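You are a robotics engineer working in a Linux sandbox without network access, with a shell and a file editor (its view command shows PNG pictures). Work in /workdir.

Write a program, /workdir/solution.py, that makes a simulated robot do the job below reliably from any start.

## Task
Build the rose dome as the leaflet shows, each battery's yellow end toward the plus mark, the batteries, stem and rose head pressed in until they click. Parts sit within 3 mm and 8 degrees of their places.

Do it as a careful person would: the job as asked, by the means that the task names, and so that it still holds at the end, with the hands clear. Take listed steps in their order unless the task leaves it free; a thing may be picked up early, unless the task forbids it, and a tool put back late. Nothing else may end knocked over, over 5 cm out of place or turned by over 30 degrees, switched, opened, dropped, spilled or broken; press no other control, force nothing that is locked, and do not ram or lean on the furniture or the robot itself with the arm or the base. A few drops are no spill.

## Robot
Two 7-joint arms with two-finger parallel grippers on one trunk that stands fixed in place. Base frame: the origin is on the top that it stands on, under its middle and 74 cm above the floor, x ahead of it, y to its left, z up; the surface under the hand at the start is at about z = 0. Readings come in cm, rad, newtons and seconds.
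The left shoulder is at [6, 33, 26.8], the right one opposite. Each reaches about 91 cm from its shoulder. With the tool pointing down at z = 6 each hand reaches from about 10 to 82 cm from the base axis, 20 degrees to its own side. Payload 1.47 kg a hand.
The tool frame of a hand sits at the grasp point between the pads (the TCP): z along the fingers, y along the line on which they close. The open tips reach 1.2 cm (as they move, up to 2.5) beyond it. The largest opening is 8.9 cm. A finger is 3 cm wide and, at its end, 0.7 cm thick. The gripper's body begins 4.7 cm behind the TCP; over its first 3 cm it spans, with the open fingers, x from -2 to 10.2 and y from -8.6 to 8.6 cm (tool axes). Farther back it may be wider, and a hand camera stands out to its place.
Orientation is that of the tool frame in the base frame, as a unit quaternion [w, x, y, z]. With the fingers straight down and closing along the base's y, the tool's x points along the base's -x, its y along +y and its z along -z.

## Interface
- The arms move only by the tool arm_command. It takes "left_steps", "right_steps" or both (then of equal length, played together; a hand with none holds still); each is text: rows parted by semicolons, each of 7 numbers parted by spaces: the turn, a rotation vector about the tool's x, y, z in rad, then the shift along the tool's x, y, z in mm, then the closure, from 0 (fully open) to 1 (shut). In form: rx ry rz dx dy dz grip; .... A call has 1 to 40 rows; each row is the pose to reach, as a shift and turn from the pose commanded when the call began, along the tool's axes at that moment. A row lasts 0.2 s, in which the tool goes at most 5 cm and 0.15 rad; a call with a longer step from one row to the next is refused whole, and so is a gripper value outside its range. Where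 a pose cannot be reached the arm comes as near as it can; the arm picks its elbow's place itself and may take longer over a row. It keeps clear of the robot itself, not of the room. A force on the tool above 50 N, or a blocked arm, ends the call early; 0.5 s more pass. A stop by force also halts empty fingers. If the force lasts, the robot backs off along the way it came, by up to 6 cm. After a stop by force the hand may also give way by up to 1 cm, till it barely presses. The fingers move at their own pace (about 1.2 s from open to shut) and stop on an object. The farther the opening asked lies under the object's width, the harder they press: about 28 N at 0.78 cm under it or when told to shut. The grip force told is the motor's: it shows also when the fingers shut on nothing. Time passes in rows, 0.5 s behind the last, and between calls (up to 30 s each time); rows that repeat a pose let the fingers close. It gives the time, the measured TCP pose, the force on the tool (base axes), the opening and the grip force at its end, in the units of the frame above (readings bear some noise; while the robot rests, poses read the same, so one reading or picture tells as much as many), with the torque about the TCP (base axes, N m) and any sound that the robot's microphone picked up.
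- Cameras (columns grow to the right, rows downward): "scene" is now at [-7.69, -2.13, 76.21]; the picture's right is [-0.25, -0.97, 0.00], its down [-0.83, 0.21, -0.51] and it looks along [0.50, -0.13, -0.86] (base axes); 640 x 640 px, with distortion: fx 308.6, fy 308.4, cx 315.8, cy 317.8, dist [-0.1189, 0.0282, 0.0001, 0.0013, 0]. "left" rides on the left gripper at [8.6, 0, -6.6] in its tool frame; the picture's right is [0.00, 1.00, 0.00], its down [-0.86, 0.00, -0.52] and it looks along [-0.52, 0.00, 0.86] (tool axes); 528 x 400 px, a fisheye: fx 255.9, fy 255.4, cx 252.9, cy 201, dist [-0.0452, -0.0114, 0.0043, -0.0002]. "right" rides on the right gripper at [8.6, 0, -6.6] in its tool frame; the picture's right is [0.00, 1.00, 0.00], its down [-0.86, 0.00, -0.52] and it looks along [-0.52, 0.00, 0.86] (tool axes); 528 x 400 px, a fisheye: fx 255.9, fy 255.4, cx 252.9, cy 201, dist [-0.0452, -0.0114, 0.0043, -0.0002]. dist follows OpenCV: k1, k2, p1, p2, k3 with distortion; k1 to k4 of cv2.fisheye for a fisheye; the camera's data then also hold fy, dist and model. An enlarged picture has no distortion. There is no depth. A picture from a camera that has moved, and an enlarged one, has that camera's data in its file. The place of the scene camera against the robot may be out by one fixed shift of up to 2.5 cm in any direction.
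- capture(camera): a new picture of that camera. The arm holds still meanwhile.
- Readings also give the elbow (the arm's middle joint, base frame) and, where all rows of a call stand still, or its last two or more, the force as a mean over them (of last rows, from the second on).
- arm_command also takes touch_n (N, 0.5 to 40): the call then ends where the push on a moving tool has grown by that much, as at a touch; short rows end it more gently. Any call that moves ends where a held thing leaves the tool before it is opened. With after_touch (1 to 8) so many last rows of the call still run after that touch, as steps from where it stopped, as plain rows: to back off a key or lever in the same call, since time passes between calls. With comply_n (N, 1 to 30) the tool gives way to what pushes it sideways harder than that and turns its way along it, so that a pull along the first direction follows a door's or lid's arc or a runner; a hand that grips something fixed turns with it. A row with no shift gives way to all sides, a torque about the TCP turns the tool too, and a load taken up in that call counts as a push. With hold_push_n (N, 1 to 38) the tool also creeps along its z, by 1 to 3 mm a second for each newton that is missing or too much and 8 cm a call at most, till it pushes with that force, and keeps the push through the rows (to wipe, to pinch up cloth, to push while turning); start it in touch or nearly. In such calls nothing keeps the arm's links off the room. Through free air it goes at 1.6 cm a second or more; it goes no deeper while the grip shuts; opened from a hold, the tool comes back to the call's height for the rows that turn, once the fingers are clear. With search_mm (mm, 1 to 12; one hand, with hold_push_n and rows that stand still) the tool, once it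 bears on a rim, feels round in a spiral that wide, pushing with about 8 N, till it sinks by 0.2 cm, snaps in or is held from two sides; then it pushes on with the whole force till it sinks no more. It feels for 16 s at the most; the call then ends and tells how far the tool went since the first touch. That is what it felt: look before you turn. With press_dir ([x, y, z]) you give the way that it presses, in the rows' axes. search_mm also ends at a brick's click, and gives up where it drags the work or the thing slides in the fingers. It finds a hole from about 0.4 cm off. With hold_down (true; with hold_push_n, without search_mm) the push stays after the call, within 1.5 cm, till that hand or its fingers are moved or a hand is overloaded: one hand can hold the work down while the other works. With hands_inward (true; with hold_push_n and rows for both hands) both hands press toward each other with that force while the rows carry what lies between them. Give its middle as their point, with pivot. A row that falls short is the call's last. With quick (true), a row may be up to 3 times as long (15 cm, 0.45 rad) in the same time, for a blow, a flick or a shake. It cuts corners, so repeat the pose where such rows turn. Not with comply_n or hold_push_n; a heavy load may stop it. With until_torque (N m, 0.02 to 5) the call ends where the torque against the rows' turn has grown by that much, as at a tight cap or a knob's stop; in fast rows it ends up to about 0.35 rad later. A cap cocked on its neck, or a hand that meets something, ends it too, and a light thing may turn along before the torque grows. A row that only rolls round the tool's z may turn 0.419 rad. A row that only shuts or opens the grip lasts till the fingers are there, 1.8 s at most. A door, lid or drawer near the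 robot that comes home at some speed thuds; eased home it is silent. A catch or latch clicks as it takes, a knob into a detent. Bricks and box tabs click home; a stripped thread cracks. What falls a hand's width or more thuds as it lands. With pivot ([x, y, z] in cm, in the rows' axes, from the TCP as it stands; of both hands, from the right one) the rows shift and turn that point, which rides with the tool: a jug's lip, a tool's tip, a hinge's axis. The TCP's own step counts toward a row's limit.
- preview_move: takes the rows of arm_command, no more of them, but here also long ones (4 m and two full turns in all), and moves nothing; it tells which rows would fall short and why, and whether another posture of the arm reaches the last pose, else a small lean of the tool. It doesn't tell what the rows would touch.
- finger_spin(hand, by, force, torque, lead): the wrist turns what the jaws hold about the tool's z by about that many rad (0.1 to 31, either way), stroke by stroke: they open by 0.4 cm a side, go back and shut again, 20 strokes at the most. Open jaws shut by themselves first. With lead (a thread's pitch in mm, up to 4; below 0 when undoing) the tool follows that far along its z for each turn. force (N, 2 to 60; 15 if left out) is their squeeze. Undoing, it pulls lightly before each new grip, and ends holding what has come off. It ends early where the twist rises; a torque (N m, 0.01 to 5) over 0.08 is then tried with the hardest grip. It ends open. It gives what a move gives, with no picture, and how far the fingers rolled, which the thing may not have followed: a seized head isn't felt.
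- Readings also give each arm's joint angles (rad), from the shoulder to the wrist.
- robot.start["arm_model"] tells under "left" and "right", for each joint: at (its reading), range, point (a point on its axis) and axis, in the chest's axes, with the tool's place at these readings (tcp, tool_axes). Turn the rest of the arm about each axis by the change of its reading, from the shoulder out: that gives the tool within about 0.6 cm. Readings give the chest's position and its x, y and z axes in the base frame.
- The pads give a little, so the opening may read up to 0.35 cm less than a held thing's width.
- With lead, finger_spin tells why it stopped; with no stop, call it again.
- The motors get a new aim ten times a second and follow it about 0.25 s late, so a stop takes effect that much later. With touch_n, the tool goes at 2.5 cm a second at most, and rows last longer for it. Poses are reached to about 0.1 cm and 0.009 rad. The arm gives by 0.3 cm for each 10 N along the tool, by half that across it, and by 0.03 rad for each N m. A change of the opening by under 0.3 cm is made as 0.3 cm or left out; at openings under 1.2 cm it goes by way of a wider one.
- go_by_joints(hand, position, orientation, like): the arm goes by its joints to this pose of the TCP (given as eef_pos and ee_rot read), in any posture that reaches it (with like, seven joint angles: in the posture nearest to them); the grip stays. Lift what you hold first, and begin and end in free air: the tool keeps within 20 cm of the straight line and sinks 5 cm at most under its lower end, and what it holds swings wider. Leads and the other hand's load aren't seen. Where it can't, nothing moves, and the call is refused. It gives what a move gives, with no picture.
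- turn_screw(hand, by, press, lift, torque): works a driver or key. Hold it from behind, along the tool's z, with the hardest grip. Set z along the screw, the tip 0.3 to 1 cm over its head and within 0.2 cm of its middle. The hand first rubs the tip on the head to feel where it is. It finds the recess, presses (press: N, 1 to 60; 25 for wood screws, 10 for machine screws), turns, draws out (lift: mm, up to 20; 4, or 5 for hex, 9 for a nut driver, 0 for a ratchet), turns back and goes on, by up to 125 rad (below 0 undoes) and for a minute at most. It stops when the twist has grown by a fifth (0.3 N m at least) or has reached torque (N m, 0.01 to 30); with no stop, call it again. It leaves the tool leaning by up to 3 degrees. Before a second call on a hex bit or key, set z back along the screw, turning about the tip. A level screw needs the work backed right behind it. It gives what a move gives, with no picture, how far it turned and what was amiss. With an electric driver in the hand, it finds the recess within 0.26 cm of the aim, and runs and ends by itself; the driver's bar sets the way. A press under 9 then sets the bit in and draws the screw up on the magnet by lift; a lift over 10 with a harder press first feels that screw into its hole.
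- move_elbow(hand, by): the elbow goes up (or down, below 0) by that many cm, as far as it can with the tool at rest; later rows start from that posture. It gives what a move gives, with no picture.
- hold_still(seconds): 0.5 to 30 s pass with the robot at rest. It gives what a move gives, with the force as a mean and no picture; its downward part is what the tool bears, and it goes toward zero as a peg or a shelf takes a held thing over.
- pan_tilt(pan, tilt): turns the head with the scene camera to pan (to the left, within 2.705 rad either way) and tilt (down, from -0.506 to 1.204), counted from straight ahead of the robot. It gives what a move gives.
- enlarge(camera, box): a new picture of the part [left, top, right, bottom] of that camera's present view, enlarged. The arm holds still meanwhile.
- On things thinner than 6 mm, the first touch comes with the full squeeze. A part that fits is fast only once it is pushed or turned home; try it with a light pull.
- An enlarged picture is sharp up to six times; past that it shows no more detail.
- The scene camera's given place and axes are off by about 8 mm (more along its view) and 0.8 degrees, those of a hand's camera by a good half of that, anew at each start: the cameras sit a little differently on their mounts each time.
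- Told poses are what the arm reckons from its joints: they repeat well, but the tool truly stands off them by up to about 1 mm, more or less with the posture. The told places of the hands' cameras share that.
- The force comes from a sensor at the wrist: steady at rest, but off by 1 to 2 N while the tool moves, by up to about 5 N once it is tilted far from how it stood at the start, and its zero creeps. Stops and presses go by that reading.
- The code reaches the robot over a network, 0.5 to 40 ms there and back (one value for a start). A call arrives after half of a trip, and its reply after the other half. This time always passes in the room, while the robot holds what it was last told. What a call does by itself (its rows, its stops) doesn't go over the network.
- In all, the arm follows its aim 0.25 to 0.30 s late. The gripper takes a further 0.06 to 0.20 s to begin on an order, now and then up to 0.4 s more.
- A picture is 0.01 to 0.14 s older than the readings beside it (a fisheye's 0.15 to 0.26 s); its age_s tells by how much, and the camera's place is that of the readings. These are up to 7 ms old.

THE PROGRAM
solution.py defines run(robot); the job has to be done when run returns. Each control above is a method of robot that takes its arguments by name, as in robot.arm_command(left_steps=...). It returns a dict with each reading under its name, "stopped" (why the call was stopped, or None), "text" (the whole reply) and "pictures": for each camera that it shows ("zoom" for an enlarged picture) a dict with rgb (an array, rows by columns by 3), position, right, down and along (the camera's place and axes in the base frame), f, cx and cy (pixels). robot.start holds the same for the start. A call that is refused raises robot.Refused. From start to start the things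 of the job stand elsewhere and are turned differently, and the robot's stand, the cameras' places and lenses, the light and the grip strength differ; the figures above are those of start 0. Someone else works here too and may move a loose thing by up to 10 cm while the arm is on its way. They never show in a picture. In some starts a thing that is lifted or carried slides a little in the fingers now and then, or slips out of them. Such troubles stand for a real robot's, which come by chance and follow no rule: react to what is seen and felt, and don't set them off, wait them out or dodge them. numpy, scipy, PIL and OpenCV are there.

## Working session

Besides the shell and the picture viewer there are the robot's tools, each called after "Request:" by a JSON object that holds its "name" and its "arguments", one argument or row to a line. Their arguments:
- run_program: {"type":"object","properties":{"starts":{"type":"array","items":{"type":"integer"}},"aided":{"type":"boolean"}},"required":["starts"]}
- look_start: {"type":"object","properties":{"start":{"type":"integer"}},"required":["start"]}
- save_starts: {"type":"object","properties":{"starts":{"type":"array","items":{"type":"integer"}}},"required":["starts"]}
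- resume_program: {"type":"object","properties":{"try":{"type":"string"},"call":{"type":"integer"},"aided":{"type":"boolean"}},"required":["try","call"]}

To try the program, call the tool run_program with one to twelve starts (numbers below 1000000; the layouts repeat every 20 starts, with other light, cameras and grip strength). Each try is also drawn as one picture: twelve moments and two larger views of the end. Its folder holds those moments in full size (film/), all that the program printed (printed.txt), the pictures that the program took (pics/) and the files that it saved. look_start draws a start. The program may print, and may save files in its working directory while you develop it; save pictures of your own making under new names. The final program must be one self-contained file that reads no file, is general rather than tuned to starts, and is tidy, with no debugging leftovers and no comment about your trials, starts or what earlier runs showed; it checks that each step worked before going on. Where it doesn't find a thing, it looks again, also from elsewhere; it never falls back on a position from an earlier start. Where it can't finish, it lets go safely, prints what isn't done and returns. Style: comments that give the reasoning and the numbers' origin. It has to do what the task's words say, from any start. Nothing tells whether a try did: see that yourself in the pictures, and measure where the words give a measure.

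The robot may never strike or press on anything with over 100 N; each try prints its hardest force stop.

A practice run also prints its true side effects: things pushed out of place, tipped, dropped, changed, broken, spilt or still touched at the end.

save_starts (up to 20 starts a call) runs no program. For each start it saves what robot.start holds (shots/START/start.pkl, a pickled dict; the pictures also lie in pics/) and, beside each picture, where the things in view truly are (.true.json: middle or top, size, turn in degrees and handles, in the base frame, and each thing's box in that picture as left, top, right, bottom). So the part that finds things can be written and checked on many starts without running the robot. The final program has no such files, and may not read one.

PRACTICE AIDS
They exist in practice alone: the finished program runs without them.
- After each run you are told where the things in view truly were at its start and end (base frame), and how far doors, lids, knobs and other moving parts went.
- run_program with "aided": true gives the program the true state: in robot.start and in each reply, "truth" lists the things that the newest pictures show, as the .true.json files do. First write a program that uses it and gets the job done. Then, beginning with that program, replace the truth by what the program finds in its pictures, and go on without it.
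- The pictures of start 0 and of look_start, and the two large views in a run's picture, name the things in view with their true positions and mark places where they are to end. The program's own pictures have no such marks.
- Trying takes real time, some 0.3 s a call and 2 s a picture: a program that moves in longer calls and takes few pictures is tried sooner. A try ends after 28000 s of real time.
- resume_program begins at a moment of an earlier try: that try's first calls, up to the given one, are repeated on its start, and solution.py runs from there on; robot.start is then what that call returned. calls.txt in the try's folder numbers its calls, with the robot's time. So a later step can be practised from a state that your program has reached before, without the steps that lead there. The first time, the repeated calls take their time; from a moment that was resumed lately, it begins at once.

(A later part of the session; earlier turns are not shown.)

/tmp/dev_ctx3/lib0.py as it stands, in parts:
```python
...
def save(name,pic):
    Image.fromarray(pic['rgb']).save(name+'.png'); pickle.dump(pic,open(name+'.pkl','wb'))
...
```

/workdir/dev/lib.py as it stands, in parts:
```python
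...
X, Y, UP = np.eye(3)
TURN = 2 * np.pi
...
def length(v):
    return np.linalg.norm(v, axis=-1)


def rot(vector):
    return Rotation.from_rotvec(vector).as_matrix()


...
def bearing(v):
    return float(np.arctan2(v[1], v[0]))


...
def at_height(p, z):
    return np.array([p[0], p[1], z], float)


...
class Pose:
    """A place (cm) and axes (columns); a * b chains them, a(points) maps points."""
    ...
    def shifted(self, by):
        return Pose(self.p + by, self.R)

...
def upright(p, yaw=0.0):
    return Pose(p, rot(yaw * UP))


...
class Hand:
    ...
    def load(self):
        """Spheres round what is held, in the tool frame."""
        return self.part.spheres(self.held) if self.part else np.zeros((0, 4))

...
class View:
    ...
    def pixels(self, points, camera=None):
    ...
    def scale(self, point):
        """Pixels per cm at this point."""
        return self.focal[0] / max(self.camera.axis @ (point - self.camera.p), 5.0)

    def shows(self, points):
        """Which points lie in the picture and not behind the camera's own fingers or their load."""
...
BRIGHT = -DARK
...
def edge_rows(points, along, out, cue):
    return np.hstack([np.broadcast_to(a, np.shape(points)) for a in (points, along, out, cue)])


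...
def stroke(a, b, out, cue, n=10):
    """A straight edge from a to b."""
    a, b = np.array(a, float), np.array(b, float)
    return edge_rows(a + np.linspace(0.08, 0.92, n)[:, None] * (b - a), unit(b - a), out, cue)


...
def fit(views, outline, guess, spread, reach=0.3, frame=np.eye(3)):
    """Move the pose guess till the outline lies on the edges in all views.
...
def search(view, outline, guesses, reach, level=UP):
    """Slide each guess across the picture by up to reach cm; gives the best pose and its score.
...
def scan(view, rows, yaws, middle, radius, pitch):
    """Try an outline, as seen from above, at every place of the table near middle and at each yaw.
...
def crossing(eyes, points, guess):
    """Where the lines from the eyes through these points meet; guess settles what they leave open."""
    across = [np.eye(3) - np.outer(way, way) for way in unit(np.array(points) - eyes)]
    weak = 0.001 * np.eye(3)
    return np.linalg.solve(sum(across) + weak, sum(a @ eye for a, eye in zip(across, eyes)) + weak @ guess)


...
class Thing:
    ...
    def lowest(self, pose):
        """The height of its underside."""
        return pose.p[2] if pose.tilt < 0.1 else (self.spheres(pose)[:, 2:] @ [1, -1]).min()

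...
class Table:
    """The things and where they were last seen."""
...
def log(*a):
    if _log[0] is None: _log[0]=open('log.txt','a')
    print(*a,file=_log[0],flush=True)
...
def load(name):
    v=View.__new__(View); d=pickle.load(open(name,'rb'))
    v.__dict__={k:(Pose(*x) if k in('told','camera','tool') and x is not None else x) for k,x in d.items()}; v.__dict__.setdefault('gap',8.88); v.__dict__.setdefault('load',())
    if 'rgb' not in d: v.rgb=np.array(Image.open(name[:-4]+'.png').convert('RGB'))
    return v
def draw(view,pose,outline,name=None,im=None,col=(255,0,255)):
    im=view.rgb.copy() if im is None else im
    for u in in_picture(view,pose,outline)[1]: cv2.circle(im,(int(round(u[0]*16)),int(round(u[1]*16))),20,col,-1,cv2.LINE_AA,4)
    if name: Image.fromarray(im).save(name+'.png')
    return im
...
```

```bash
cd /workdir && cat > /tmp/edge0.py <<'EOF'
import sys,glob; sys.path.insert(0,'dev')
import lib
from lib import *
lib.log=lambda *a:print(*a)
T=Table(); ring=T.ring
views=[load(f) for f in sorted(glob.glob('runs/054_start2521/v047_rest_ring?.pkl'))]
place=np.array([22.45,50.04,0])
rest=Pose(R=rot(np.pi/2*X)); rest=rest.shifted(-at_height(rest(ring.solid[:,:3].mean(0)),ring.lowest(rest)))
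print(rest.p)
for yaw in np.arange(0,TURN,0.13):
    g=upright(place,yaw)*rest
    r=[search(v,ring.outline,[g],4.5) for v in views]
    print('%.0f'%np.degrees(yaw),[('%.2f'%s,p(.55*UP)[:2].round(1).tolist()) for p,s in r])
EOF
python3 /tmp/edge0.py; grep -E 'light ring' runs/054_start2521/printed.txt | head
```

```text
[0.   0.55 2.28]
0 [('0.18', [23.5, 49.8]), ('0.19', [24.2, 49.7]), ('0.45', [24.0, 50.3]), ('0.24', [23.8, 50.0])]
7 [('0.38', [23.5, 50.2]), ('0.18', [24.3, 49.8]), ('0.44', [23.8, 51.3]), ('0.23', [23.8, 49.9])]
15 [('0.36', [23.5, 50.3]), ('0.16', [24.4, 49.9]), ('0.43', [23.7, 51.4]), ('0.20', [23.9, 49.6])]
22 [('0.34', [23.4, 50.9]), ('0.12', [20.0, 45.1]), ('0.38', [23.1, 51.2]), ('0.19', [23.8, 49.4])]
30 [('0.35', [23.8, 52.0]), ('0.14', [23.1, 51.2]), ('0.39', [23.7, 51.9]), ('0.17', [23.9, 49.3])]
37 [('0.32', [23.3, 51.0]), ('0.17', [23.1, 51.3]), ('0.23', [23.7, 52.1]), ('0.07', [19.0, 47.2])]
45 [('0.36', [24.2, 44.8]), ('0.28', [23.0, 51.3]), ('0.21', [18.3, 52.6]), ('0.07', [19.0, 47.3])]
52 [('0.23', [23.3, 45.6]), ('0.27', [22.9, 50.4]), ('0.17', [23.8, 49.8]), ('0.06', [18.2, 47.5])]
60 [('0.24', [22.6, 44.0]), ('0.25', [22.9, 50.4]), ('0.18', [24.5, 50.0]), ('0.06', [18.1, 47.5])]
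67 [('0.26', [22.5, 43.6]), ('0.24', [22.4, 50.8]), ('0.18', [24.5, 50.0]), ('0.06', [24.9, 51.5])]
74 [('0.26', [23.0, 43.8]), ('0.24', [22.3, 50.8]), ('0.18', [23.9, 51.1]), ('0.07', [24.8, 51.4])]
82 [('0.24', [22.8, 43.7]), ('0.22', [25.4, 51.0]), ('0.12', [23.9, 51.0]), ('0.06', [24.7, 51.4])]
89 [('0.21', [23.8, 49.3]), ('0.23', [25.2, 51.1]), ('0.13', [23.8, 50.9]), ('0.06', [19.2, 54.3])]
97 [('0.11', [24.5, 48.9]), ('0.25', [25.1, 51.3]), ('0.10', [24.4, 49.3]), ('0.06', [19.8, 54.2])]
104 [('0.11', [24.7, 48.9]), ('0.17', [23.5, 50.9]), ('0.11', [22.6, 51.1]), ('0.06', [20.0, 54.2])]
112 [('0.12', [24.9, 48.8]), ('0.18', [23.7, 50.9]), ('0.10', [20.6, 52.0]), ('0.06', [20.0, 54.2])]
119 [('0.10', [25.2, 48.9]), ('0.19', [23.7, 50.7]), ('0.10', [24.8, 49.3]), ('0.16', [24.2, 49.5])]
127 [('0.10', [22.0, 49.8]), ('0.20', [23.7, 50.7]), ('0.11', [22.1, 50.4]), ('0.17', [24.3, 49.7])]
134 [('0.10', [22.1, 50.6]), ('0.21', [23.6, 50.4]), ('0.13', [22.1, 50.4]), ('0.17', [24.6, 49.8])]
142 [('0.13', [22.0, 50.4]), ('0.23', [23.8, 50.6]), ('0.13', [22.1, 50.4]), ('0.17', [24.6, 49.8])]
149 [('0.14', [22.6, 50.1]), ('0.26', [22.6, 50.7]), ('0.13', [22.2, 50.3]), ('0.20', [24.4, 48.8])]
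156 [('0.12', [22.6, 50.1]), ('0.10', [22.8, 50.0]), ('0.11', [22.3, 50.1]), ('0.22', [24.1, 48.9])]
164 [('0.10', [22.8, 50.4]), ('0.10', [23.6, 50.0]), ('0.10', [18.9, 49.6]), ('0.29', [24.9, 48.9])]
171 [('0.12', [22.8, 50.4]), ('0.13', [23.1, 50.3]), ('0.09', [18.7, 49.6]), ('0.54', [24.0, 50.2])]
179 [('0.12', [23.3, 49.7]), ('0.11', [23.4, 49.7]), ('0.34', [24.4, 50.3]), ('0.39', [23.9, 50.1])]
186 [('0.10', [23.6, 49.7]), ('0.09', [24.5, 51.6]), ('0.30', [24.4, 50.3]), ('0.37', [23.8, 49.9])]
194 [('0.25', [23.2, 50.7]), ('0.08', [25.7, 50.4]), ('0.27', [23.7, 51.5]), ('0.32', [24.7, 50.0])]
201 [('0.23', [23.8, 51.7]), ('0.11', [23.2, 51.0]), ('0.25', [23.8, 51.6]), ('0.31', [23.8, 49.4])]
209 [('0.22', [23.4, 50.8]), ('0.12', [23.2, 51.0]), ('0.24', [23.7, 51.9]), ('0.29', [23.9, 49.3])]
216 [('0.20', [23.4, 51.0]), ('0.11', [23.0, 51.3]), ('0.24', [23.8, 52.1]), ('0.27', [24.5, 50.3])]
223 [('0.21', [23.5, 50.9]), ('0.11', [23.0, 51.4]), ('0.36', [17.2, 51.9]), ('0.26', [24.2, 49.5])]
231 [('0.23', [24.6, 45.5]), ('0.21', [23.3, 50.9]), ('0.31', [17.5, 52.3]), ('0.12', [18.1, 47.5])]
238 [('0.39', [22.6, 44.6]), ('0.19', [23.4, 51.0]), ('0.27', [24.1, 50.1]), ('0.12', [16.7, 48.0])]
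246 [('0.41', [22.6, 43.9]), ('0.17', [22.9, 52.7]), ('0.26', [24.3, 50.0]), ('0.12', [16.7, 48.0])]
253 [('0.40', [23.1, 44.0]), ('0.17', [25.5, 51.3]), ('0.27', [23.5, 50.4]), ('0.12', [24.7, 51.5])]
261 [('0.37', [22.9, 44.0]), ('0.14', [25.5, 51.3]), ('0.28', [16.0, 49.7]), ('0.11', [19.0, 54.5])]
268 [('0.34', [22.7, 43.9]), ('0.14', [25.0, 52.0]), ('0.29', [23.9, 51.1]), ('0.11', [19.2, 54.3])]
276 [('0.30', [24.0, 50.7]), ('0.15', [25.1, 51.3]), ('0.16', [22.7, 51.1]), ('0.12', [19.3, 54.3])]
283 [('0.19', [21.5, 51.1]), ('0.28', [23.5, 50.9]), ('0.16', [22.7, 51.1]), ('0.12', [20.0, 54.2])]
290 [('0.19', [21.5, 50.9]), ('0.29', [23.4, 50.9]), ('0.16', [21.5, 51.1]), ('0.27', [24.6, 49.5])]
298 [('0.18', [21.7, 50.6]), ('0.31', [23.6, 50.7]), ('0.16', [22.1, 50.4]), ('0.26', [24.3, 50.1])]
305 [('0.18', [21.8, 50.5]), ('0.30', [23.6, 51.0]), ('0.23', [22.1, 50.4]), ('0.28', [24.3, 49.9])]
313 [('0.16', [22.4, 50.3]), ('0.31', [23.4, 50.9]), ('0.26', [22.1, 50.4]), ('0.27', [24.3, 49.7])]
320 [('0.19', [22.5, 50.3]), ('0.34', [23.4, 51.1]), ('0.29', [22.3, 50.4]), ('0.27', [24.7, 49.6])]
328 [('0.21', [22.6, 50.1]), ('0.34', [23.3, 50.8]), ('0.30', [22.2, 50.3]), ('0.31', [24.4, 48.8])]
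335 [('0.20', [22.6, 50.1]), ('0.38', [23.3, 50.5]), ('0.23', [22.2, 50.3]), ('0.36', [24.1, 48.9])]
343 [('0.16', [22.6, 49.9]), ('0.14', [26.6, 47.3]), ('0.19', [19.1, 49.6]), ('0.46', [24.2, 49.0])]
350 [('0.15', [22.7, 50.2]), ('0.17', [23.1, 50.2]), ('0.49', [23.5, 50.5]), ('0.34', [24.0, 50.2])]
358 [('0.17', [23.5, 49.8]), ('0.18', [24.2, 49.7]), ('0.46', [24.1, 50.3]), ('0.25', [23.9, 50.1])]
light ring: the light ring was dropped
light ring: the light ring is nowhere to be seen
light ring: the light ring is nowhere to be seen
light ring: the left hand does not get through: the pose is out of reach
light ring: the light ring is nowhere to be seen
light ring: the light ring is nowhere to be seen
light ring: the left hand does not get through: the pose is out of reach
Stopped: the light ring would not go in.
Not built in: light ring, stem, leaf pair, leaf trio, sepal star, rose head, dome, bow.
```

```bash
cd /workdir && cat > /tmp/edge1.py <<'EOF'
import sys,glob; sys.path.insert(0,'dev')
import lib
from lib import *
lib.log=lambda *a:print(*a)
T=Table(); ring=T.ring
views=[load(f) for f in sorted(glob.glob('runs/054_start2521/v047_rest_ring?.pkl'))]
rest=Pose(R=rot(np.pi/2*X)); rest=rest.shifted(-at_height(rest(ring.solid[:,:3].mean(0)),ring.lowest(rest)))
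best=None
for yaw in np.radians([335,343,350,358,165,171]):
    g=upright([23.3,50.4,0],yaw)*rest
    p,s=fit(views,ring.outline,g,[.3,.3,.3,.15,.15,.15],.5)
    p,s=fit(views,ring.outline,p,[.3,.3,.3,.15,.15,.15])
    print(np.degrees(yaw),p(.55*UP),np.degrees(bearing(p.axis)),np.degrees(p.tilt),s)
    if best is None or s>best[1]: best=p,s
Image.fromarray(np.hstack([draw(v,best[0],ring.outline) for v in views])).save('/tmp/e.png')
print([v.rgb.shape for v in views],[v.scale(best[0].p) for v in views])
EOF
python3 /tmp/edge1.py
```

```text
335.0 [23.37 50.34  2.11] -103.98226787906181 89.43063842915127 0.46536434932267956
343.0 [23.37 50.34  2.11] -103.94724737029216 89.3911972393024 0.44941916661905235
350.0 [23.37 50.34  2.11] -103.94590194672175 89.3889361807236 0.4496230948028074
358.0 [23.37 50.34  2.11] -103.9595675156783 89.43335952514413 0.45170518201092136
165.0 [23.36 50.33  2.09] 76.41791403968683 90.42346855981852 0.2469345154543706
171.0 [23.4  50.34  2.06] 75.99526924420695 89.95215843865877 0.5491422767369833
[(528, 528, 3), (528, 528, 3), (528, 528, 3), (528, 528, 3)] [32.9301448370103, 40.23854782634296, 35.998406242719604, 41.6930140080005]
```

View /tmp/e.png

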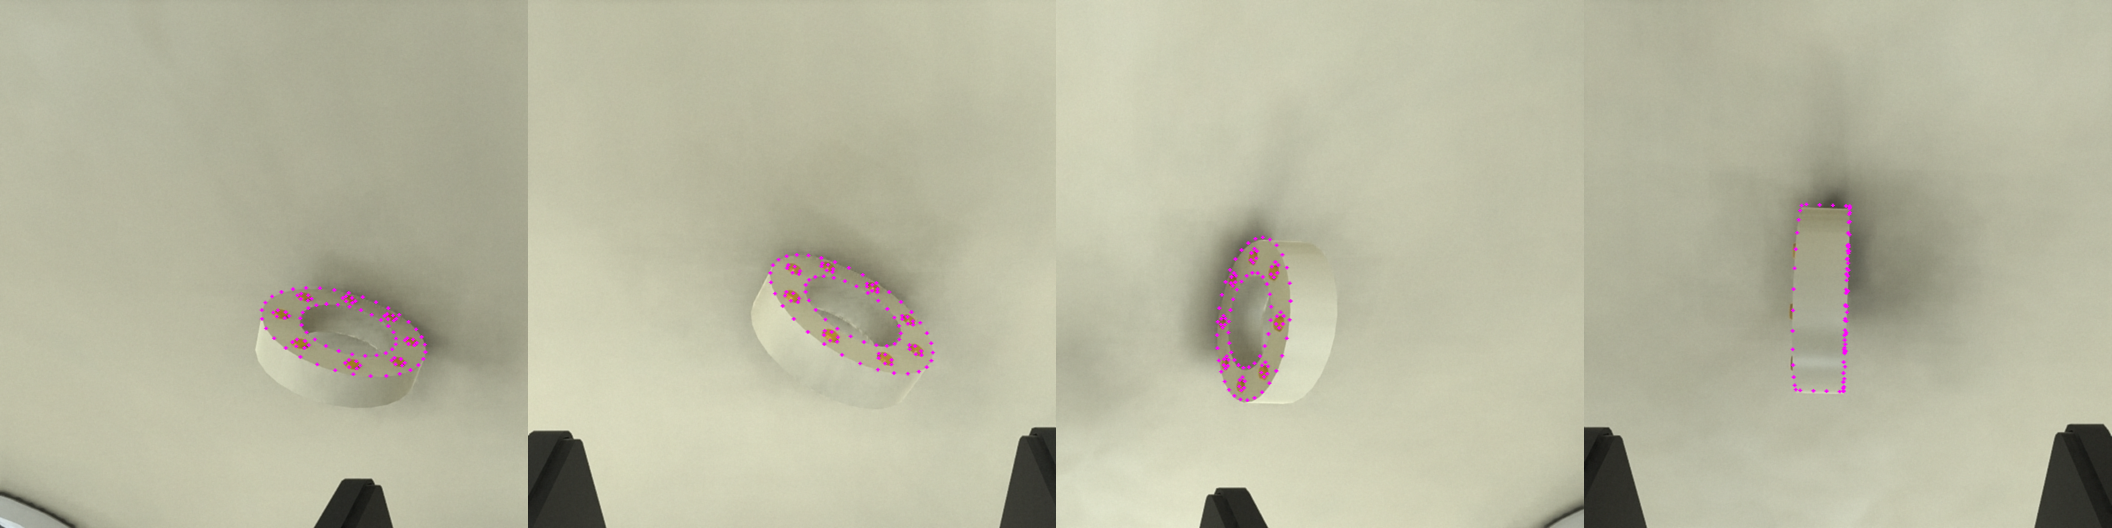

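```bash
cd /workdir && cat > /tmp/restset.py <<'EOF'
import sys,glob,re,pickle,os; sys.path.insert(0,'dev')
from lib import *
out=[]
for f in sorted(glob.glob('runs/0[45]*/log.txt')):
    d=os.path.dirname(f)
    if int(d[5:8])<47: continue
    pend=[]; name=None
    for line in open(f):
        m=re.match(r'\s+\[(\d+_rest_\w+) cpu',line)
        if m: name=m.group(1)
        m=re.match(r'size up (.*?) \[(.*?)\] tilt (\d+) score ([\d.]+)',line)
        if m: pend.append(dict(dir=d,view=name,part=m.group(1),p=np.array(m.group(2).split(),float),tilt=int(m.group(3)),score=float(m.group(4))))
        m=re.match(r'TRUE (.*?) (None|\(.*\))',line)
        if m:
            t=eval(m.group(2))
            for e in pend:
                if e['part']==m.group(1): e['true']=t; out.append(e)
            pend=[]
        if line.startswith(('tipped','turned over','DROPPED')): pend=[]
keep_=[]
for e in out:
    fs=sorted(glob.glob(f"{e['dir']}/v{e['view']}?.pkl"))
    if not fs or e['true'] is None: continue
    vs=[pickle.load(open(x,'rb')) for x in fs]
    eyes=[v['camera'][0] for v in vs]; pts=[v['camera'][0]+v['camera'][1][:,2] for v in vs]
    c=crossing(eyes,pts,np.array([*e['p'][:2],1.]))
    e['files']=fs; e['aim']=c; e['far']=length((c-np.array(e['true'][0]))[:2]); keep_.append(e)
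pickle.dump(keep_,open('/tmp/restset.pkl','wb'))
import collections
print(len(keep_)); print(collections.Counter((e['part'],e['far']<4.5,e['score']>.35) for e in keep_))
for e in keep_:
    if e['far']<6 and (e['score']<.4 or e['part']=='light ring'): print(e['dir'],e['view'],e['aim'].round(1),e['true'],round(e['far'],1),e['tilt'],e['score'])
EOF
python3 /tmp/restset.py
```

```text
422
Counter({('light ring', False, False): 198, ('leaf pair', True, True): 52, ('leaf trio', False, False): 34, ('stem', True, True): 21, ('stem', False, False): 16, ('bow', True, True): 15, ('sepal star', True, True): 15, ('light ring', True, True): 14, ('leaf trio', True, True): 14, ('light ring', True, False): 12, ('battery', True, True): 7, ('leaf pair', False, True): 4, ('battery', False, False): 4, ('bow', False, False): 3, ('stem', False, True): 2, ('rose head', True, True): 2, ('moss cover', True, True): 2, ('leaf pair', False, False): 2, ('bow', True, False): 2, ('leaf trio', False, True): 1, ('stem', True, False): 1, ('leaf trio', True, False): 1})
runs/048_start1008 086_rest_ring [ 30.  -47.9   4. ] ([30.1, -47.2, 2.1], 90) 0.7 176 0.06
runs/048_start1008 101_rest_ring [ 31.  -48.7   4.3] ([30.1, -47.2, 2.1], 90) 1.7 180 0.0
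runs/048_start1113 008_rest_ring [57.5 34.1  2.8] ([57.6, 34.0, 0.6], 180) 0.1 180 0.77
runs/048_start1113 016_rest_ring [38.8  6.8  3.6] ([39.7, 4.8, 2.1], 90) 2.2 180 0.0
runs/048_start1113 044_rest_ring [39.5  6.9  3.6] ([39.7, 4.8, 2.1], 90) 2.1 180 0.0
runs/049_start2108 037_rest_ring [46.9 45.8  5. ] ([46.2, 45.6, 3.1], 90) 0.7 90 0.52
runs/049_start2108 039_rest_ring [49.5 45.7  6.8] ([47.9, 44.5, 2.6], 146) 2.0 34 0.34
runs/049_start2108 056_rest_ring [49.5 45.7  6.7] ([47.9, 44.5, 2.6], 146) 2.0 34 0.36
runs/049_start2111 041_rest_ring [ 14.7 -11.   11.4] ([12.4, -14.3, 0.6], 0) 4.0 0 0.63
runs/049_start2310 034_rest_ring [43.7 -6.5  3.3] ([42.7, -8.6, 0.6], 0) 2.3 0 0.93
runs/049_start2319 032_rest_ring [20.8  7.   4.2] ([20.0, 6.9, 0.6], 180) 0.8 180 0.77
runs/049_start2319 035_rest_ring [46.6  0.1  3.7] ([47.4, -0.4, 2.1], 90) 0.9 173 0.07
runs/049_start2319 049_rest_ring [48.2 -0.4  3.6] ([47.4, -0.4, 2.1], 90) 0.8 92 0.33
runs/049_start2319 061_rest_ring [48.2 -0.4  3.6] ([47.4, -0.4, 2.1], 90) 0.8 178 0.07
runs/049_start2319 077_rest_ring [47.2  1.2  4.2] ([47.4, -0.4, 2.1], 90) 1.6 90 0.46
runs/049_start2319 082_rest_ring [47.   2.   4.2] ([46.9, 2.0, 0.6], 0) 0.2 0 0.97
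runs/051_start2402 044_rest_stem [32.8 28.8  3.5] ([37.2, 28.0, 0.5], 94) 4.4 1 0.14
runs/051_start2504 036_rest_ring [ 42.8 -34.    9.4] ([43.0, -34.3, 0.6], 0) 0.3 0 0.9
runs/051_start2504 121_rest_bow [ 31.2 -44.2   6. ] ([27.1, -42.6, 2.6], 90) 4.4 152 0.15
runs/051_start2504 122_rest_bow [ 25.1 -45.9   3.1] ([27.1, -42.6, 2.6], 90) 3.8 154 0.16
runs/051_start2504 139_rest_bow [ 31.3 -46.7   6.1] ([27.1, -42.6, 2.6], 90) 5.9 24 0.15
runs/051_start2504 143_rest_bow [ 31.9 -42.2   4.9] ([27.1, -42.6, 2.6], 90) 4.8 152 0.16
runs/051_start2504 176_rest_bow [ 32.2 -41.    4.1] ([27.1, -42.6, 2.6], 90) 5.4 31 0.17
runs/051_start2505 036_rest_ring [23.1  2.6  3.9] ([22.6, 2.3, 0.6], 0) 0.5 1 0.87
runs/051_start2509 039_rest_ring [17.9 12.4  8. ] ([15.9, 15.9, 0.6], 0) 4.1 0 0.92
runs/054_start2521 047_rest_ring [25.6 52.9  6.6] ([23.3, 50.4, 2.1], 90) 3.4 152 0.09
runs/054_start2523 036_rest_ring [42.4  1.3  8.4] ([44.1, 2.4, 6.5], 25) 2.1 26 0.95
runs/054_start2523 070_rest_trio [37.  50.8  1.8] ([37.5, 50.0, 0.9], 51) 1.0 141 0.29
runs/054_start2523 071_rest_trio [33.3 53.9  2.7] ([37.5, 50.0, 0.9], 51) 5.7 149 0.3
runs/054_start2525 036_rest_ring [14.1  3.4  5.4] ([12.7, 7.2, 0.6], 0) 4.1 0 1.0
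runs/054_start2530 036_rest_ring [36.6 11.1  7.9] ([37.4, 14.2, 6.6], 23) 3.2 157 0.99
runs/054_start2530 050_rest_ring [39.8 -6.4  5.1] ([38.6, -8.8, 2.1], 90) 2.6 155 0.0
runs/054_start2530 097_rest_ring [42.2 -8.5  3.9] ([38.6, -8.8, 2.1], 90) 3.6 151 0.11
runs/054_start2530 101_rest_ring [38.8 -6.2  4.1] ([38.6, -8.8, 2.1], 90) 2.6 155 0.04
```

```bash
cd /workdir && cat > /tmp/findset.py <<'EOF'
import sys,glob,re,pickle,os; sys.path.insert(0,'dev')
import lib
from lib import *
lib.log=lambda *a:None
cases=[]
for d in ['048_start1008','048_start1113','049_start2108','049_start2319','054_start2521','054_start2530']:
    d='runs/'+d; pend=[]; things=None
    for line in open(d+'/log.txt'):
        if line.startswith('things'): things=eval(line[7:])
        m=re.match(r'\s+\[(\d+_find) cpu',line)
        if m: pend.append(m.group(1))
        if line.startswith(('FIND')): pend=[]
        m=re.match(r'TRUE light ring (\(.*\))',line)
        if m:
            t=eval(m.group(1))
            if 80<t[1]<100: cases+=[(d,v,t[0]) for v in pend]
            pend=[]
pickle.dump(cases,open('/tmp/findset.pkl','wb'))
th=np.linspace(-1.2,1.2,9)
arc=np.column_stack([2.2*np.sin(th),0*th,2.2+2.2*np.cos(th)])
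bar=np.vstack([edge_rows(arc+.55*s*Y,X,s*Y,BRIGHT) for s in(1,-1)]+[stroke((s*2.2,-.4,2.2),(s*2.2,.4,2.2),s*X,BRIGHT,3) for s in(1,-1)])
seen=set(); ims=[]
for d,v,t in cases:
    view=load(f'{d}/v{v}0.pkl'); t=np.array(t)
    if not view.shows(t) or length((view.camera.p-t)[:2])>34: continue
    key=(d,tuple(view.camera.p.round(0)))
    if key in seen: continue
    seen.add(key)
    yaws=np.arange(12)*np.pi/12
    a=scan(view,bar,yaws,t,1.5,.2)[0]; b=scan(view,bar,yaws,view.camera.p,34,.2)
    print(d[5:],v,'off %.0f'%length((view.camera.p-t)[:2]),'true %.2f'%a[1],(a[0].p-t)[:2].round(1),'|',[(p.p[:2].round(0).astype(int).tolist(),round(s,2)) for p,s in b[:4]])
    u=view.pixels(t).astype(int); im=cv2.copyMakeBorder(view.rgb,40,40,40,40,cv2.BORDER_CONSTANT)[u[1]:u[1]+80,u[0]:u[0]+80]; ims.append(cv2.resize(im,(160,160)))
ims+=[0*ims[0]]*(-len(ims)%8)
Image.fromarray(np.vstack([np.hstack(ims[i:i+8]) for i in range(0,len(ims),8)])).save('/tmp/e.png')
EOF
python3 /tmp/findset.py
```

```text
048_start1008 081_find off 1 true 0.66 [0.  0.2] | [([30, -47], 0.64), ([51, -26], 0.49), ([6, -39], 0.42), ([32, -23], 0.41)]
048_start1008 085_find off 7 true 0.63 [0. 0.] | [([30, -47], 0.66), ([-9, -38], 0.45), ([52, -28], 0.45), ([50, -21], 0.43)]
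048_start1008 089_find off 18 true 0.55 [0. 0.] | [([30, -47], 0.55), ([71, -59], 0.52), ([47, -30], 0.51), ([32, -23], 0.5)]
048_start1008 100_find off 9 true 0.57 [0. 0.] | [([30, -47], 0.57), ([70, -61], 0.53), ([52, -88], 0.52), ([49, -24], 0.51)]
048_start1008 104_find off 7 true 0.58 [0. 0.] | [([30, -47], 0.59), ([52, -88], 0.58), ([50, -24], 0.46), ([50, -26], 0.46)]
048_start1008 108_find off 21 true 0.59 [0.2 0. ] | [([45, -28], 0.6), ([30, -47], 0.57), ([45, -31], 0.57), ([72, -60], 0.52)]
048_start1008 112_find off 27 true 0.41 [0.2 0.2] | [([-7, 9], 0.74), ([39, 5], 0.63), ([36, 6], 0.61), ([-11, 5], 0.59)]
048_start1008 122_find off 10 true 0.65 [0. 0.] | [([30, -47], 0.66), ([53, -30], 0.54), ([49, -10], 0.47), ([28, -22], 0.45)]
048_start1008 126_find off 13 true 0.64 [-0.2  0. ] | [([30, -47], 0.65), ([11, -30], 0.47), ([27, -22], 0.46), ([-12, -65], 0.44)]
048_start1008 130_find off 20 true 0.52 [0. 0.] | [([36, 5], 0.59), ([38, 5], 0.58), ([49, -12], 0.57), ([43, 2], 0.53)]
048_start1008 139_find off 1 true 0.69 [0. 0.] | [([30, -47], 0.69), ([51, -27], 0.53), ([48, -13], 0.45), ([50, -29], 0.43)]
048_start1008 147_find off 17 true 0.54 [0.2 0.2] | [([30, -47], 0.56), ([47, -30], 0.52), ([71, -59], 0.51), ([33, -23], 0.48)]
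048_start1008 164_find off 20 true 0.59 [0.2 0.2] | [([30, -47], 0.61), ([45, -27], 0.61), ([45, -30], 0.58), ([71, -60], 0.51)]
048_start1008 181_find off 14 true 0.68 [0. 0.] | [([30, -47], 0.64), ([-12, -35], 0.49), ([28, -22], 0.48), ([50, -21], 0.44)]
048_start1113 010_find off 0 true 0.58 [-0.2  0. ] | [([36, -11], 0.64), ([41, -9], 0.63), ([26, 37], 0.6), ([40, 5], 0.58)]
048_start1113 011_find off 10 true 0.46 [0.2 0.4] | [([37, -12], 0.66), ([38, -9], 0.61), ([42, -15], 0.6), ([79, 9], 0.59)]
048_start1113 012_find off 18 true 0.48 [-0.2  0.2] | [([38, -11], 0.62), ([36, -11], 0.62), ([41, -8], 0.6), ([-11, -6], 0.53)]
048_start1113 013_find off 30 true 0.63 [0.  0.2] | [([38, -9], 0.71), ([38, -12], 0.69), ([40, 5], 0.64), ([-9, 9], 0.62)]
048_start1113 014_find off 34 true 0.44 [0.  0.4] | [([57, 2], 0.58), ([70, 14], 0.53), ([67, 10], 0.5), ([81, 8], 0.47)]
048_start1113 023_find off 10 true 0.50 [0. 0.] | [([37, -12], 0.65), ([78, 9], 0.62), ([38, -9], 0.62), ([57, -14], 0.61)]
048_start1113 025_find off 19 true 0.36 [0.2 0.2] | [([76, 13], 0.75), ([38, -12], 0.74), ([66, 10], 0.63), ([36, -10], 0.62)]
048_start1113 026_find off 11 true 0.65 [0.  0.2] | [([38, -9], 0.64), ([37, -12], 0.64), ([40, 5], 0.63), ([41, -9], 0.57)]
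048_start1113 027_find off 31 true 0.56 [0.  0.2] | [([38, -9], 0.65), ([38, -12], 0.65), ([36, -10], 0.62), ([-9, 4], 0.6)]
048_start1113 028_find off 31 true 0.60 [0.2 0.4] | [([82, 0], 0.68), ([82, 3], 0.67), ([40, 5], 0.57), ([82, 8], 0.57)]
048_start1113 033_find off 33 true 0.37 [0.  0.4] | [([64, 17], 0.55), ([66, 16], 0.49), ([10, 68], 0.43), ([23, 38], 0.42)]
048_start1113 038_find off 9 true 0.54 [0.  0.2] | [([36, -11], 0.72), ([41, -9], 0.64), ([33, -12], 0.53), ([39, -11], 0.53)]
048_start1113 039_find off 1 true 0.55 [0.2 0.4] | [([36, -10], 0.62), ([41, -9], 0.61), ([40, 5], 0.54), ([38, -11], 0.54)]
048_start1113 040_find off 26 true 0.43 [-0.2  0.2] | [([38, -11], 0.68), ([40, -8], 0.61), ([35, -11], 0.55), ([-8, -8], 0.52)]
048_start1113 041_find off 32 true 0.48 [0.  0.4] | [([38, -12], 0.71), ([38, -9], 0.7), ([40, -11], 0.57), ([-6, 6], 0.56)]
049_start2108 033_find off 24 true 0.66 [0.2 0.2] | [([46, 46], 0.67), ([48, 6], 0.5), ([43, 5], 0.5), ([59, 7], 0.47)]
049_start2319 034_find off 1 true 0.54 [ 0.2 -0.2] | [([48, -1], 0.57), ([33, -24], 0.55), ([56, 4], 0.53), ([62, 18], 0.5)]
049_start2319 042_find off 2 true 0.54 [ 0.  -0.2] | [([66, 29], 0.57), ([41, 9], 0.55), ([48, -1], 0.54), ([71, 13], 0.52)]
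049_start2319 048_find off 27 true 0.54 [0. 0.] | [([-7, 2], 0.55), ([48, 0], 0.54), ([-5, -5], 0.53), ([-11, -6], 0.49)]
054_start2521 046_find off 1 true 0.60 [0.2 0. ] | [([23, 50], 0.58), ([-11, 53], 0.46), ([5, 76], 0.45), ([8, 72], 0.4)]
054_start2521 048_find off 7 true 0.51 [0.2 0. ] | [([24, 50], 0.51), ([60, 28], 0.44), ([6, 72], 0.43), ([56, 29], 0.39)]
054_start2521 049_find off 32 true 0.31 [0.2 0. ] | [([83, 16], 0.65), ([72, 6], 0.6), ([83, 12], 0.59), ([80, 14], 0.53)]
054_start2521 055_find off 10 true 0.46 [0.2 0. ] | [([61, 27], 0.6), ([24, 50], 0.47), ([62, 12], 0.43), ([54, 13], 0.42)]
054_start2521 056_find off 17 true 0.38 [0.2 0. ] | [([60, 28], 0.5), ([66, 11], 0.49), ([61, 12], 0.46), ([64, 11], 0.44)]
054_start2521 097_find off 1 true 0.62 [0.2 0. ] | [([23, 50], 0.61), ([5, 76], 0.45), ([8, 72], 0.42), ([3, 37], 0.38)]
054_start2530 040_find off 9 true 0.51 [0.2 0. ] | [([52, -22], 0.59), ([43, 13], 0.49), ([39, -9], 0.49), ([41, 8], 0.47)]
054_start2530 042_find off 23 true 0.47 [0.2 0. ] | [([-16, 6], 0.58), ([-7, -2], 0.54), ([42, 11], 0.48), ([39, -9], 0.47)]
054_start2530 043_find off 10 true 0.45 [0.2 0.2] | [([47, -23], 0.56), ([66, 22], 0.53), ([44, 11], 0.52), ([42, 9], 0.51)]
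054_start2530 044_find off 24 true 0.41 [-0.2  0. ] | [([-7, 3], 0.52), ([-5, -5], 0.5), ([-11, -6], 0.49), ([43, 13], 0.48)]
054_start2530 045_find off 28 true 0.32 [-0.2 -0.4] | [([48, -13], 0.5), ([72, -50], 0.5), ([75, -3], 0.49), ([77, -41], 0.48)]
054_start2530 049_find off 6 true 0.45 [0.2 0. ] | [([43, 11], 0.49), ([42, 8], 0.48), ([43, 14], 0.46), ([32, 15], 0.45)]
054_start2530 056_find off 20 true 0.41 [ 0.4 -0.2] | [([-9, 4], 0.62), ([54, -19], 0.57), ([-8, -1], 0.5), ([43, 10], 0.5)]
054_start2530 071_find off 14 true 0.47 [0.2 0. ] | [([65, 23], 0.53), ([45, -21], 0.49), ([77, -32], 0.48), ([62, 13], 0.48)]
054_start2530 075_find off 14 true 0.50 [0. 0.] | [([-5, -4], 0.52), ([43, 13], 0.52), ([39, -9], 0.5), ([32, 9], 0.46)]
```

View /tmp/e.png

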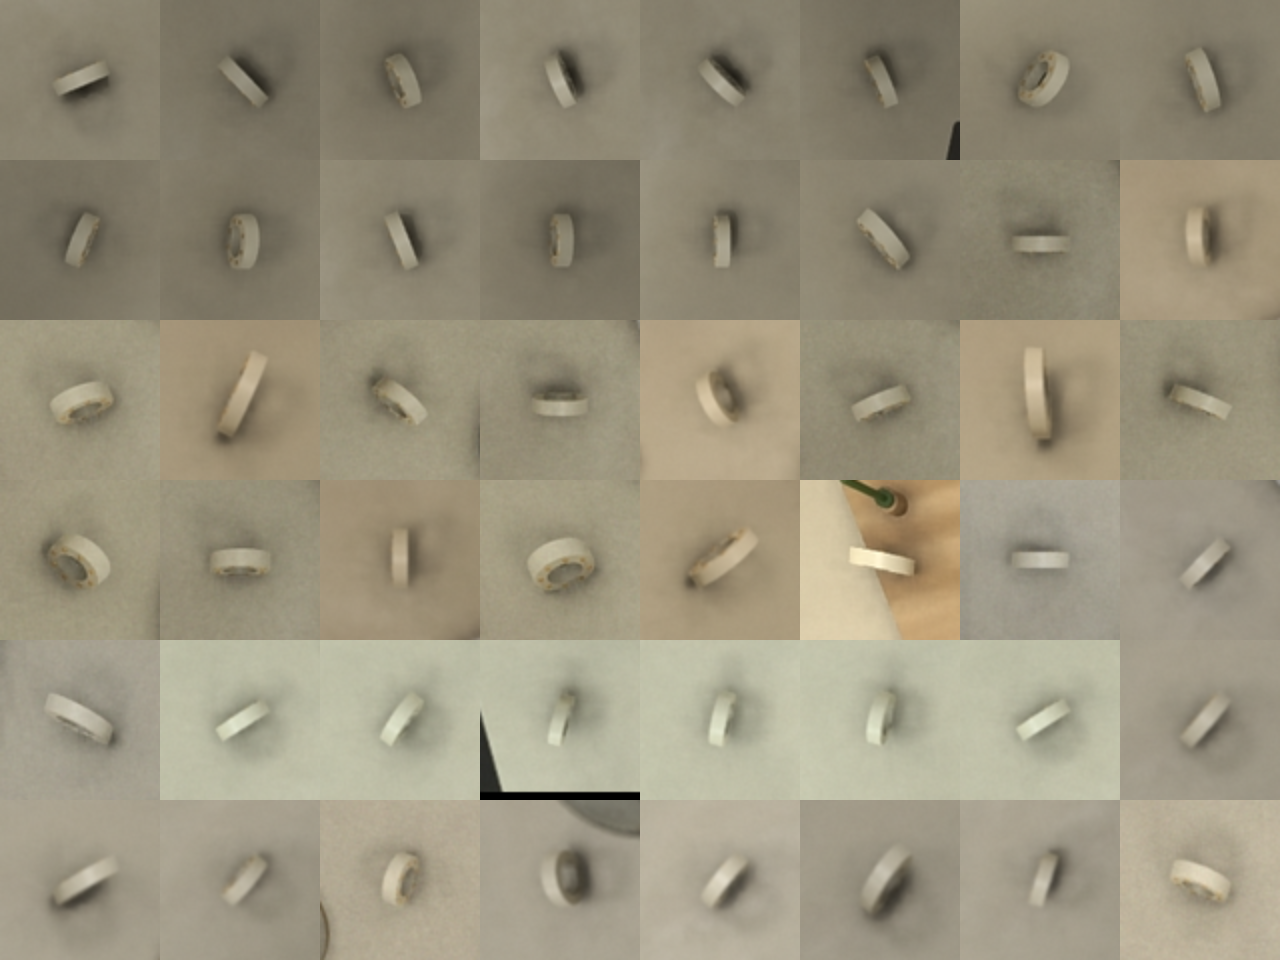

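```bash
cd /workdir && rm -rf dev_bak_054 && cp -r dev dev_bak_054 && cat dev/ed.py && cat dev/a_geom.py | sed -n 1,135p
```

```text
def sub(f,a,b):
    f='/workdir/dev/'+f; s=open(f).read(); assert s.count(a)==1,(f,s.count(a),a); open(f,'w').write(s.replace(a,b))
def cut(f,a,b,new):
    f='/workdir/dev/'+f; s=open(f).read(); i=s.index(a); j=s.index(b,i+1) if b else len(s); open(f,'w').write(s[:i]+new+s[j:])
"""Builds the rose dome in the leaflet's order, with two arms and their hands' cameras.

First the table is surveyed from above, and the cameras' true mounts are worked out from views
of the base. Then each part in turn is measured from two sides, gripped, measured again in the
fingers, lowered onto the base by feel, pressed till it clicks if it has to, and looked at in its
place. A part that has been moved or has fallen is looked for, stood up if need be and taken anew.

Lengths are in cm, angles in rad and forces in N. The parts' sizes were measured in pictures, the
robot's come from its description. A part's own frame has its origin in its foot and z upward.
"""

from copy import copy
from functools import cached_property, partial
from itertools import islice, product

import cv2
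import numpy as np
from scipy import ndimage
from scipy.sparse.csgraph import dijkstra
from scipy.spatial.transform import Rotation

# ---------------------------------------------------------------- geometry

X, Y, UP = np.eye(3)
TURN = 2 * np.pi


class Trouble(Exception):
    """A step did not work out; the text says what was seen or felt."""


class Lost(Trouble):
    """A thing is not where it should be, and has to be looked for."""

    def __init__(self, thing, how="is gone from where it was"):
        super().__init__(f"the {thing.name} {how}")
        self.thing = thing


def unit(v):
    v = np.asarray(v, float)
    return v / (np.linalg.norm(v, axis=-1, keepdims=True) + 1e-12)


def length(v):
    return np.linalg.norm(v, axis=-1)


def rot(vector):
    return Rotation.from_rotvec(vector).as_matrix()


def rotvec(matrix):
    return Rotation.from_matrix(matrix).as_rotvec()


def heading(angle):
    return np.stack([np.cos(angle), np.sin(angle), np.zeros_like(angle)], -1)


def bearing(v):
    return float(np.arctan2(v[1], v[0]))


def wrap(angle, period=TURN):
    return (angle + period / 2) % period - period / 2


def at_height(p, z):
    return np.array([p[0], p[1], z], float)


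def between(a, b):
    """The shortest rotation that takes direction a to direction b."""
    a, b = unit(a), unit(b)
    axis = np.cross(a, b)
    if length(axis) < 1e-9:
        axis = np.cross(a, X if abs(a[0]) < 0.9 else Y) * 1e-9
    return rot(unit(axis * 1e6) * np.arctan2(length(axis), a @ b))


def axes_from(z, y):
    """Right-handed axes with the given z, and y as near the given y as can be."""
    z = unit(z)
    y = unit(y - z * (z @ y))
    return np.column_stack([np.cross(y, z), y, z])


def pointing_down(camera_side, lean=0.0):
    """Tool axes: fingers down, the camera on the side with this bearing.

    With lean > 0 the hand leans toward the camera, which then looks more level.
    """
    return axes_from(-UP, np.cross(-UP, heading(camera_side))) @ rot(-lean * Y)


class Pose:
    """A place (cm) and axes (columns); a * b chains them, a(points) maps points."""

    def __init__(self, p=(0, 0, 0), R=np.eye(3)):
        self.p, self.R = np.array(p, float), np.array(R, float)

    def __mul__(self, other):
        return Pose(self(other.p), self.R @ other.R)

    def __call__(self, points):
        return np.asarray(points, float) @ self.R.T + self.p

    def inverse(self):
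        return Pose(-self.R.T @ self.p, self.R.T)

    def shifted(self, by):
        return Pose(self.p + by, self.R)

    def toward(self, other, share):
        return Pose(self.p + share * (other.p - self.p),
                    self.R @ rot(share * rotvec(self.R.T @ other.R)))

    @property
    def axis(self):
        return self.R[:, 2]

    @property
    def yaw(self):
        return bearing((between(self.axis, UP) @ self.R)[:, 0])

    @property
    def tilt(self):
        return float(np.arccos(np.clip(self.R[2, 2], -1, 1)))


def upright(p, yaw=0.0):
    return Pose(p, rot(yaw * UP))
```

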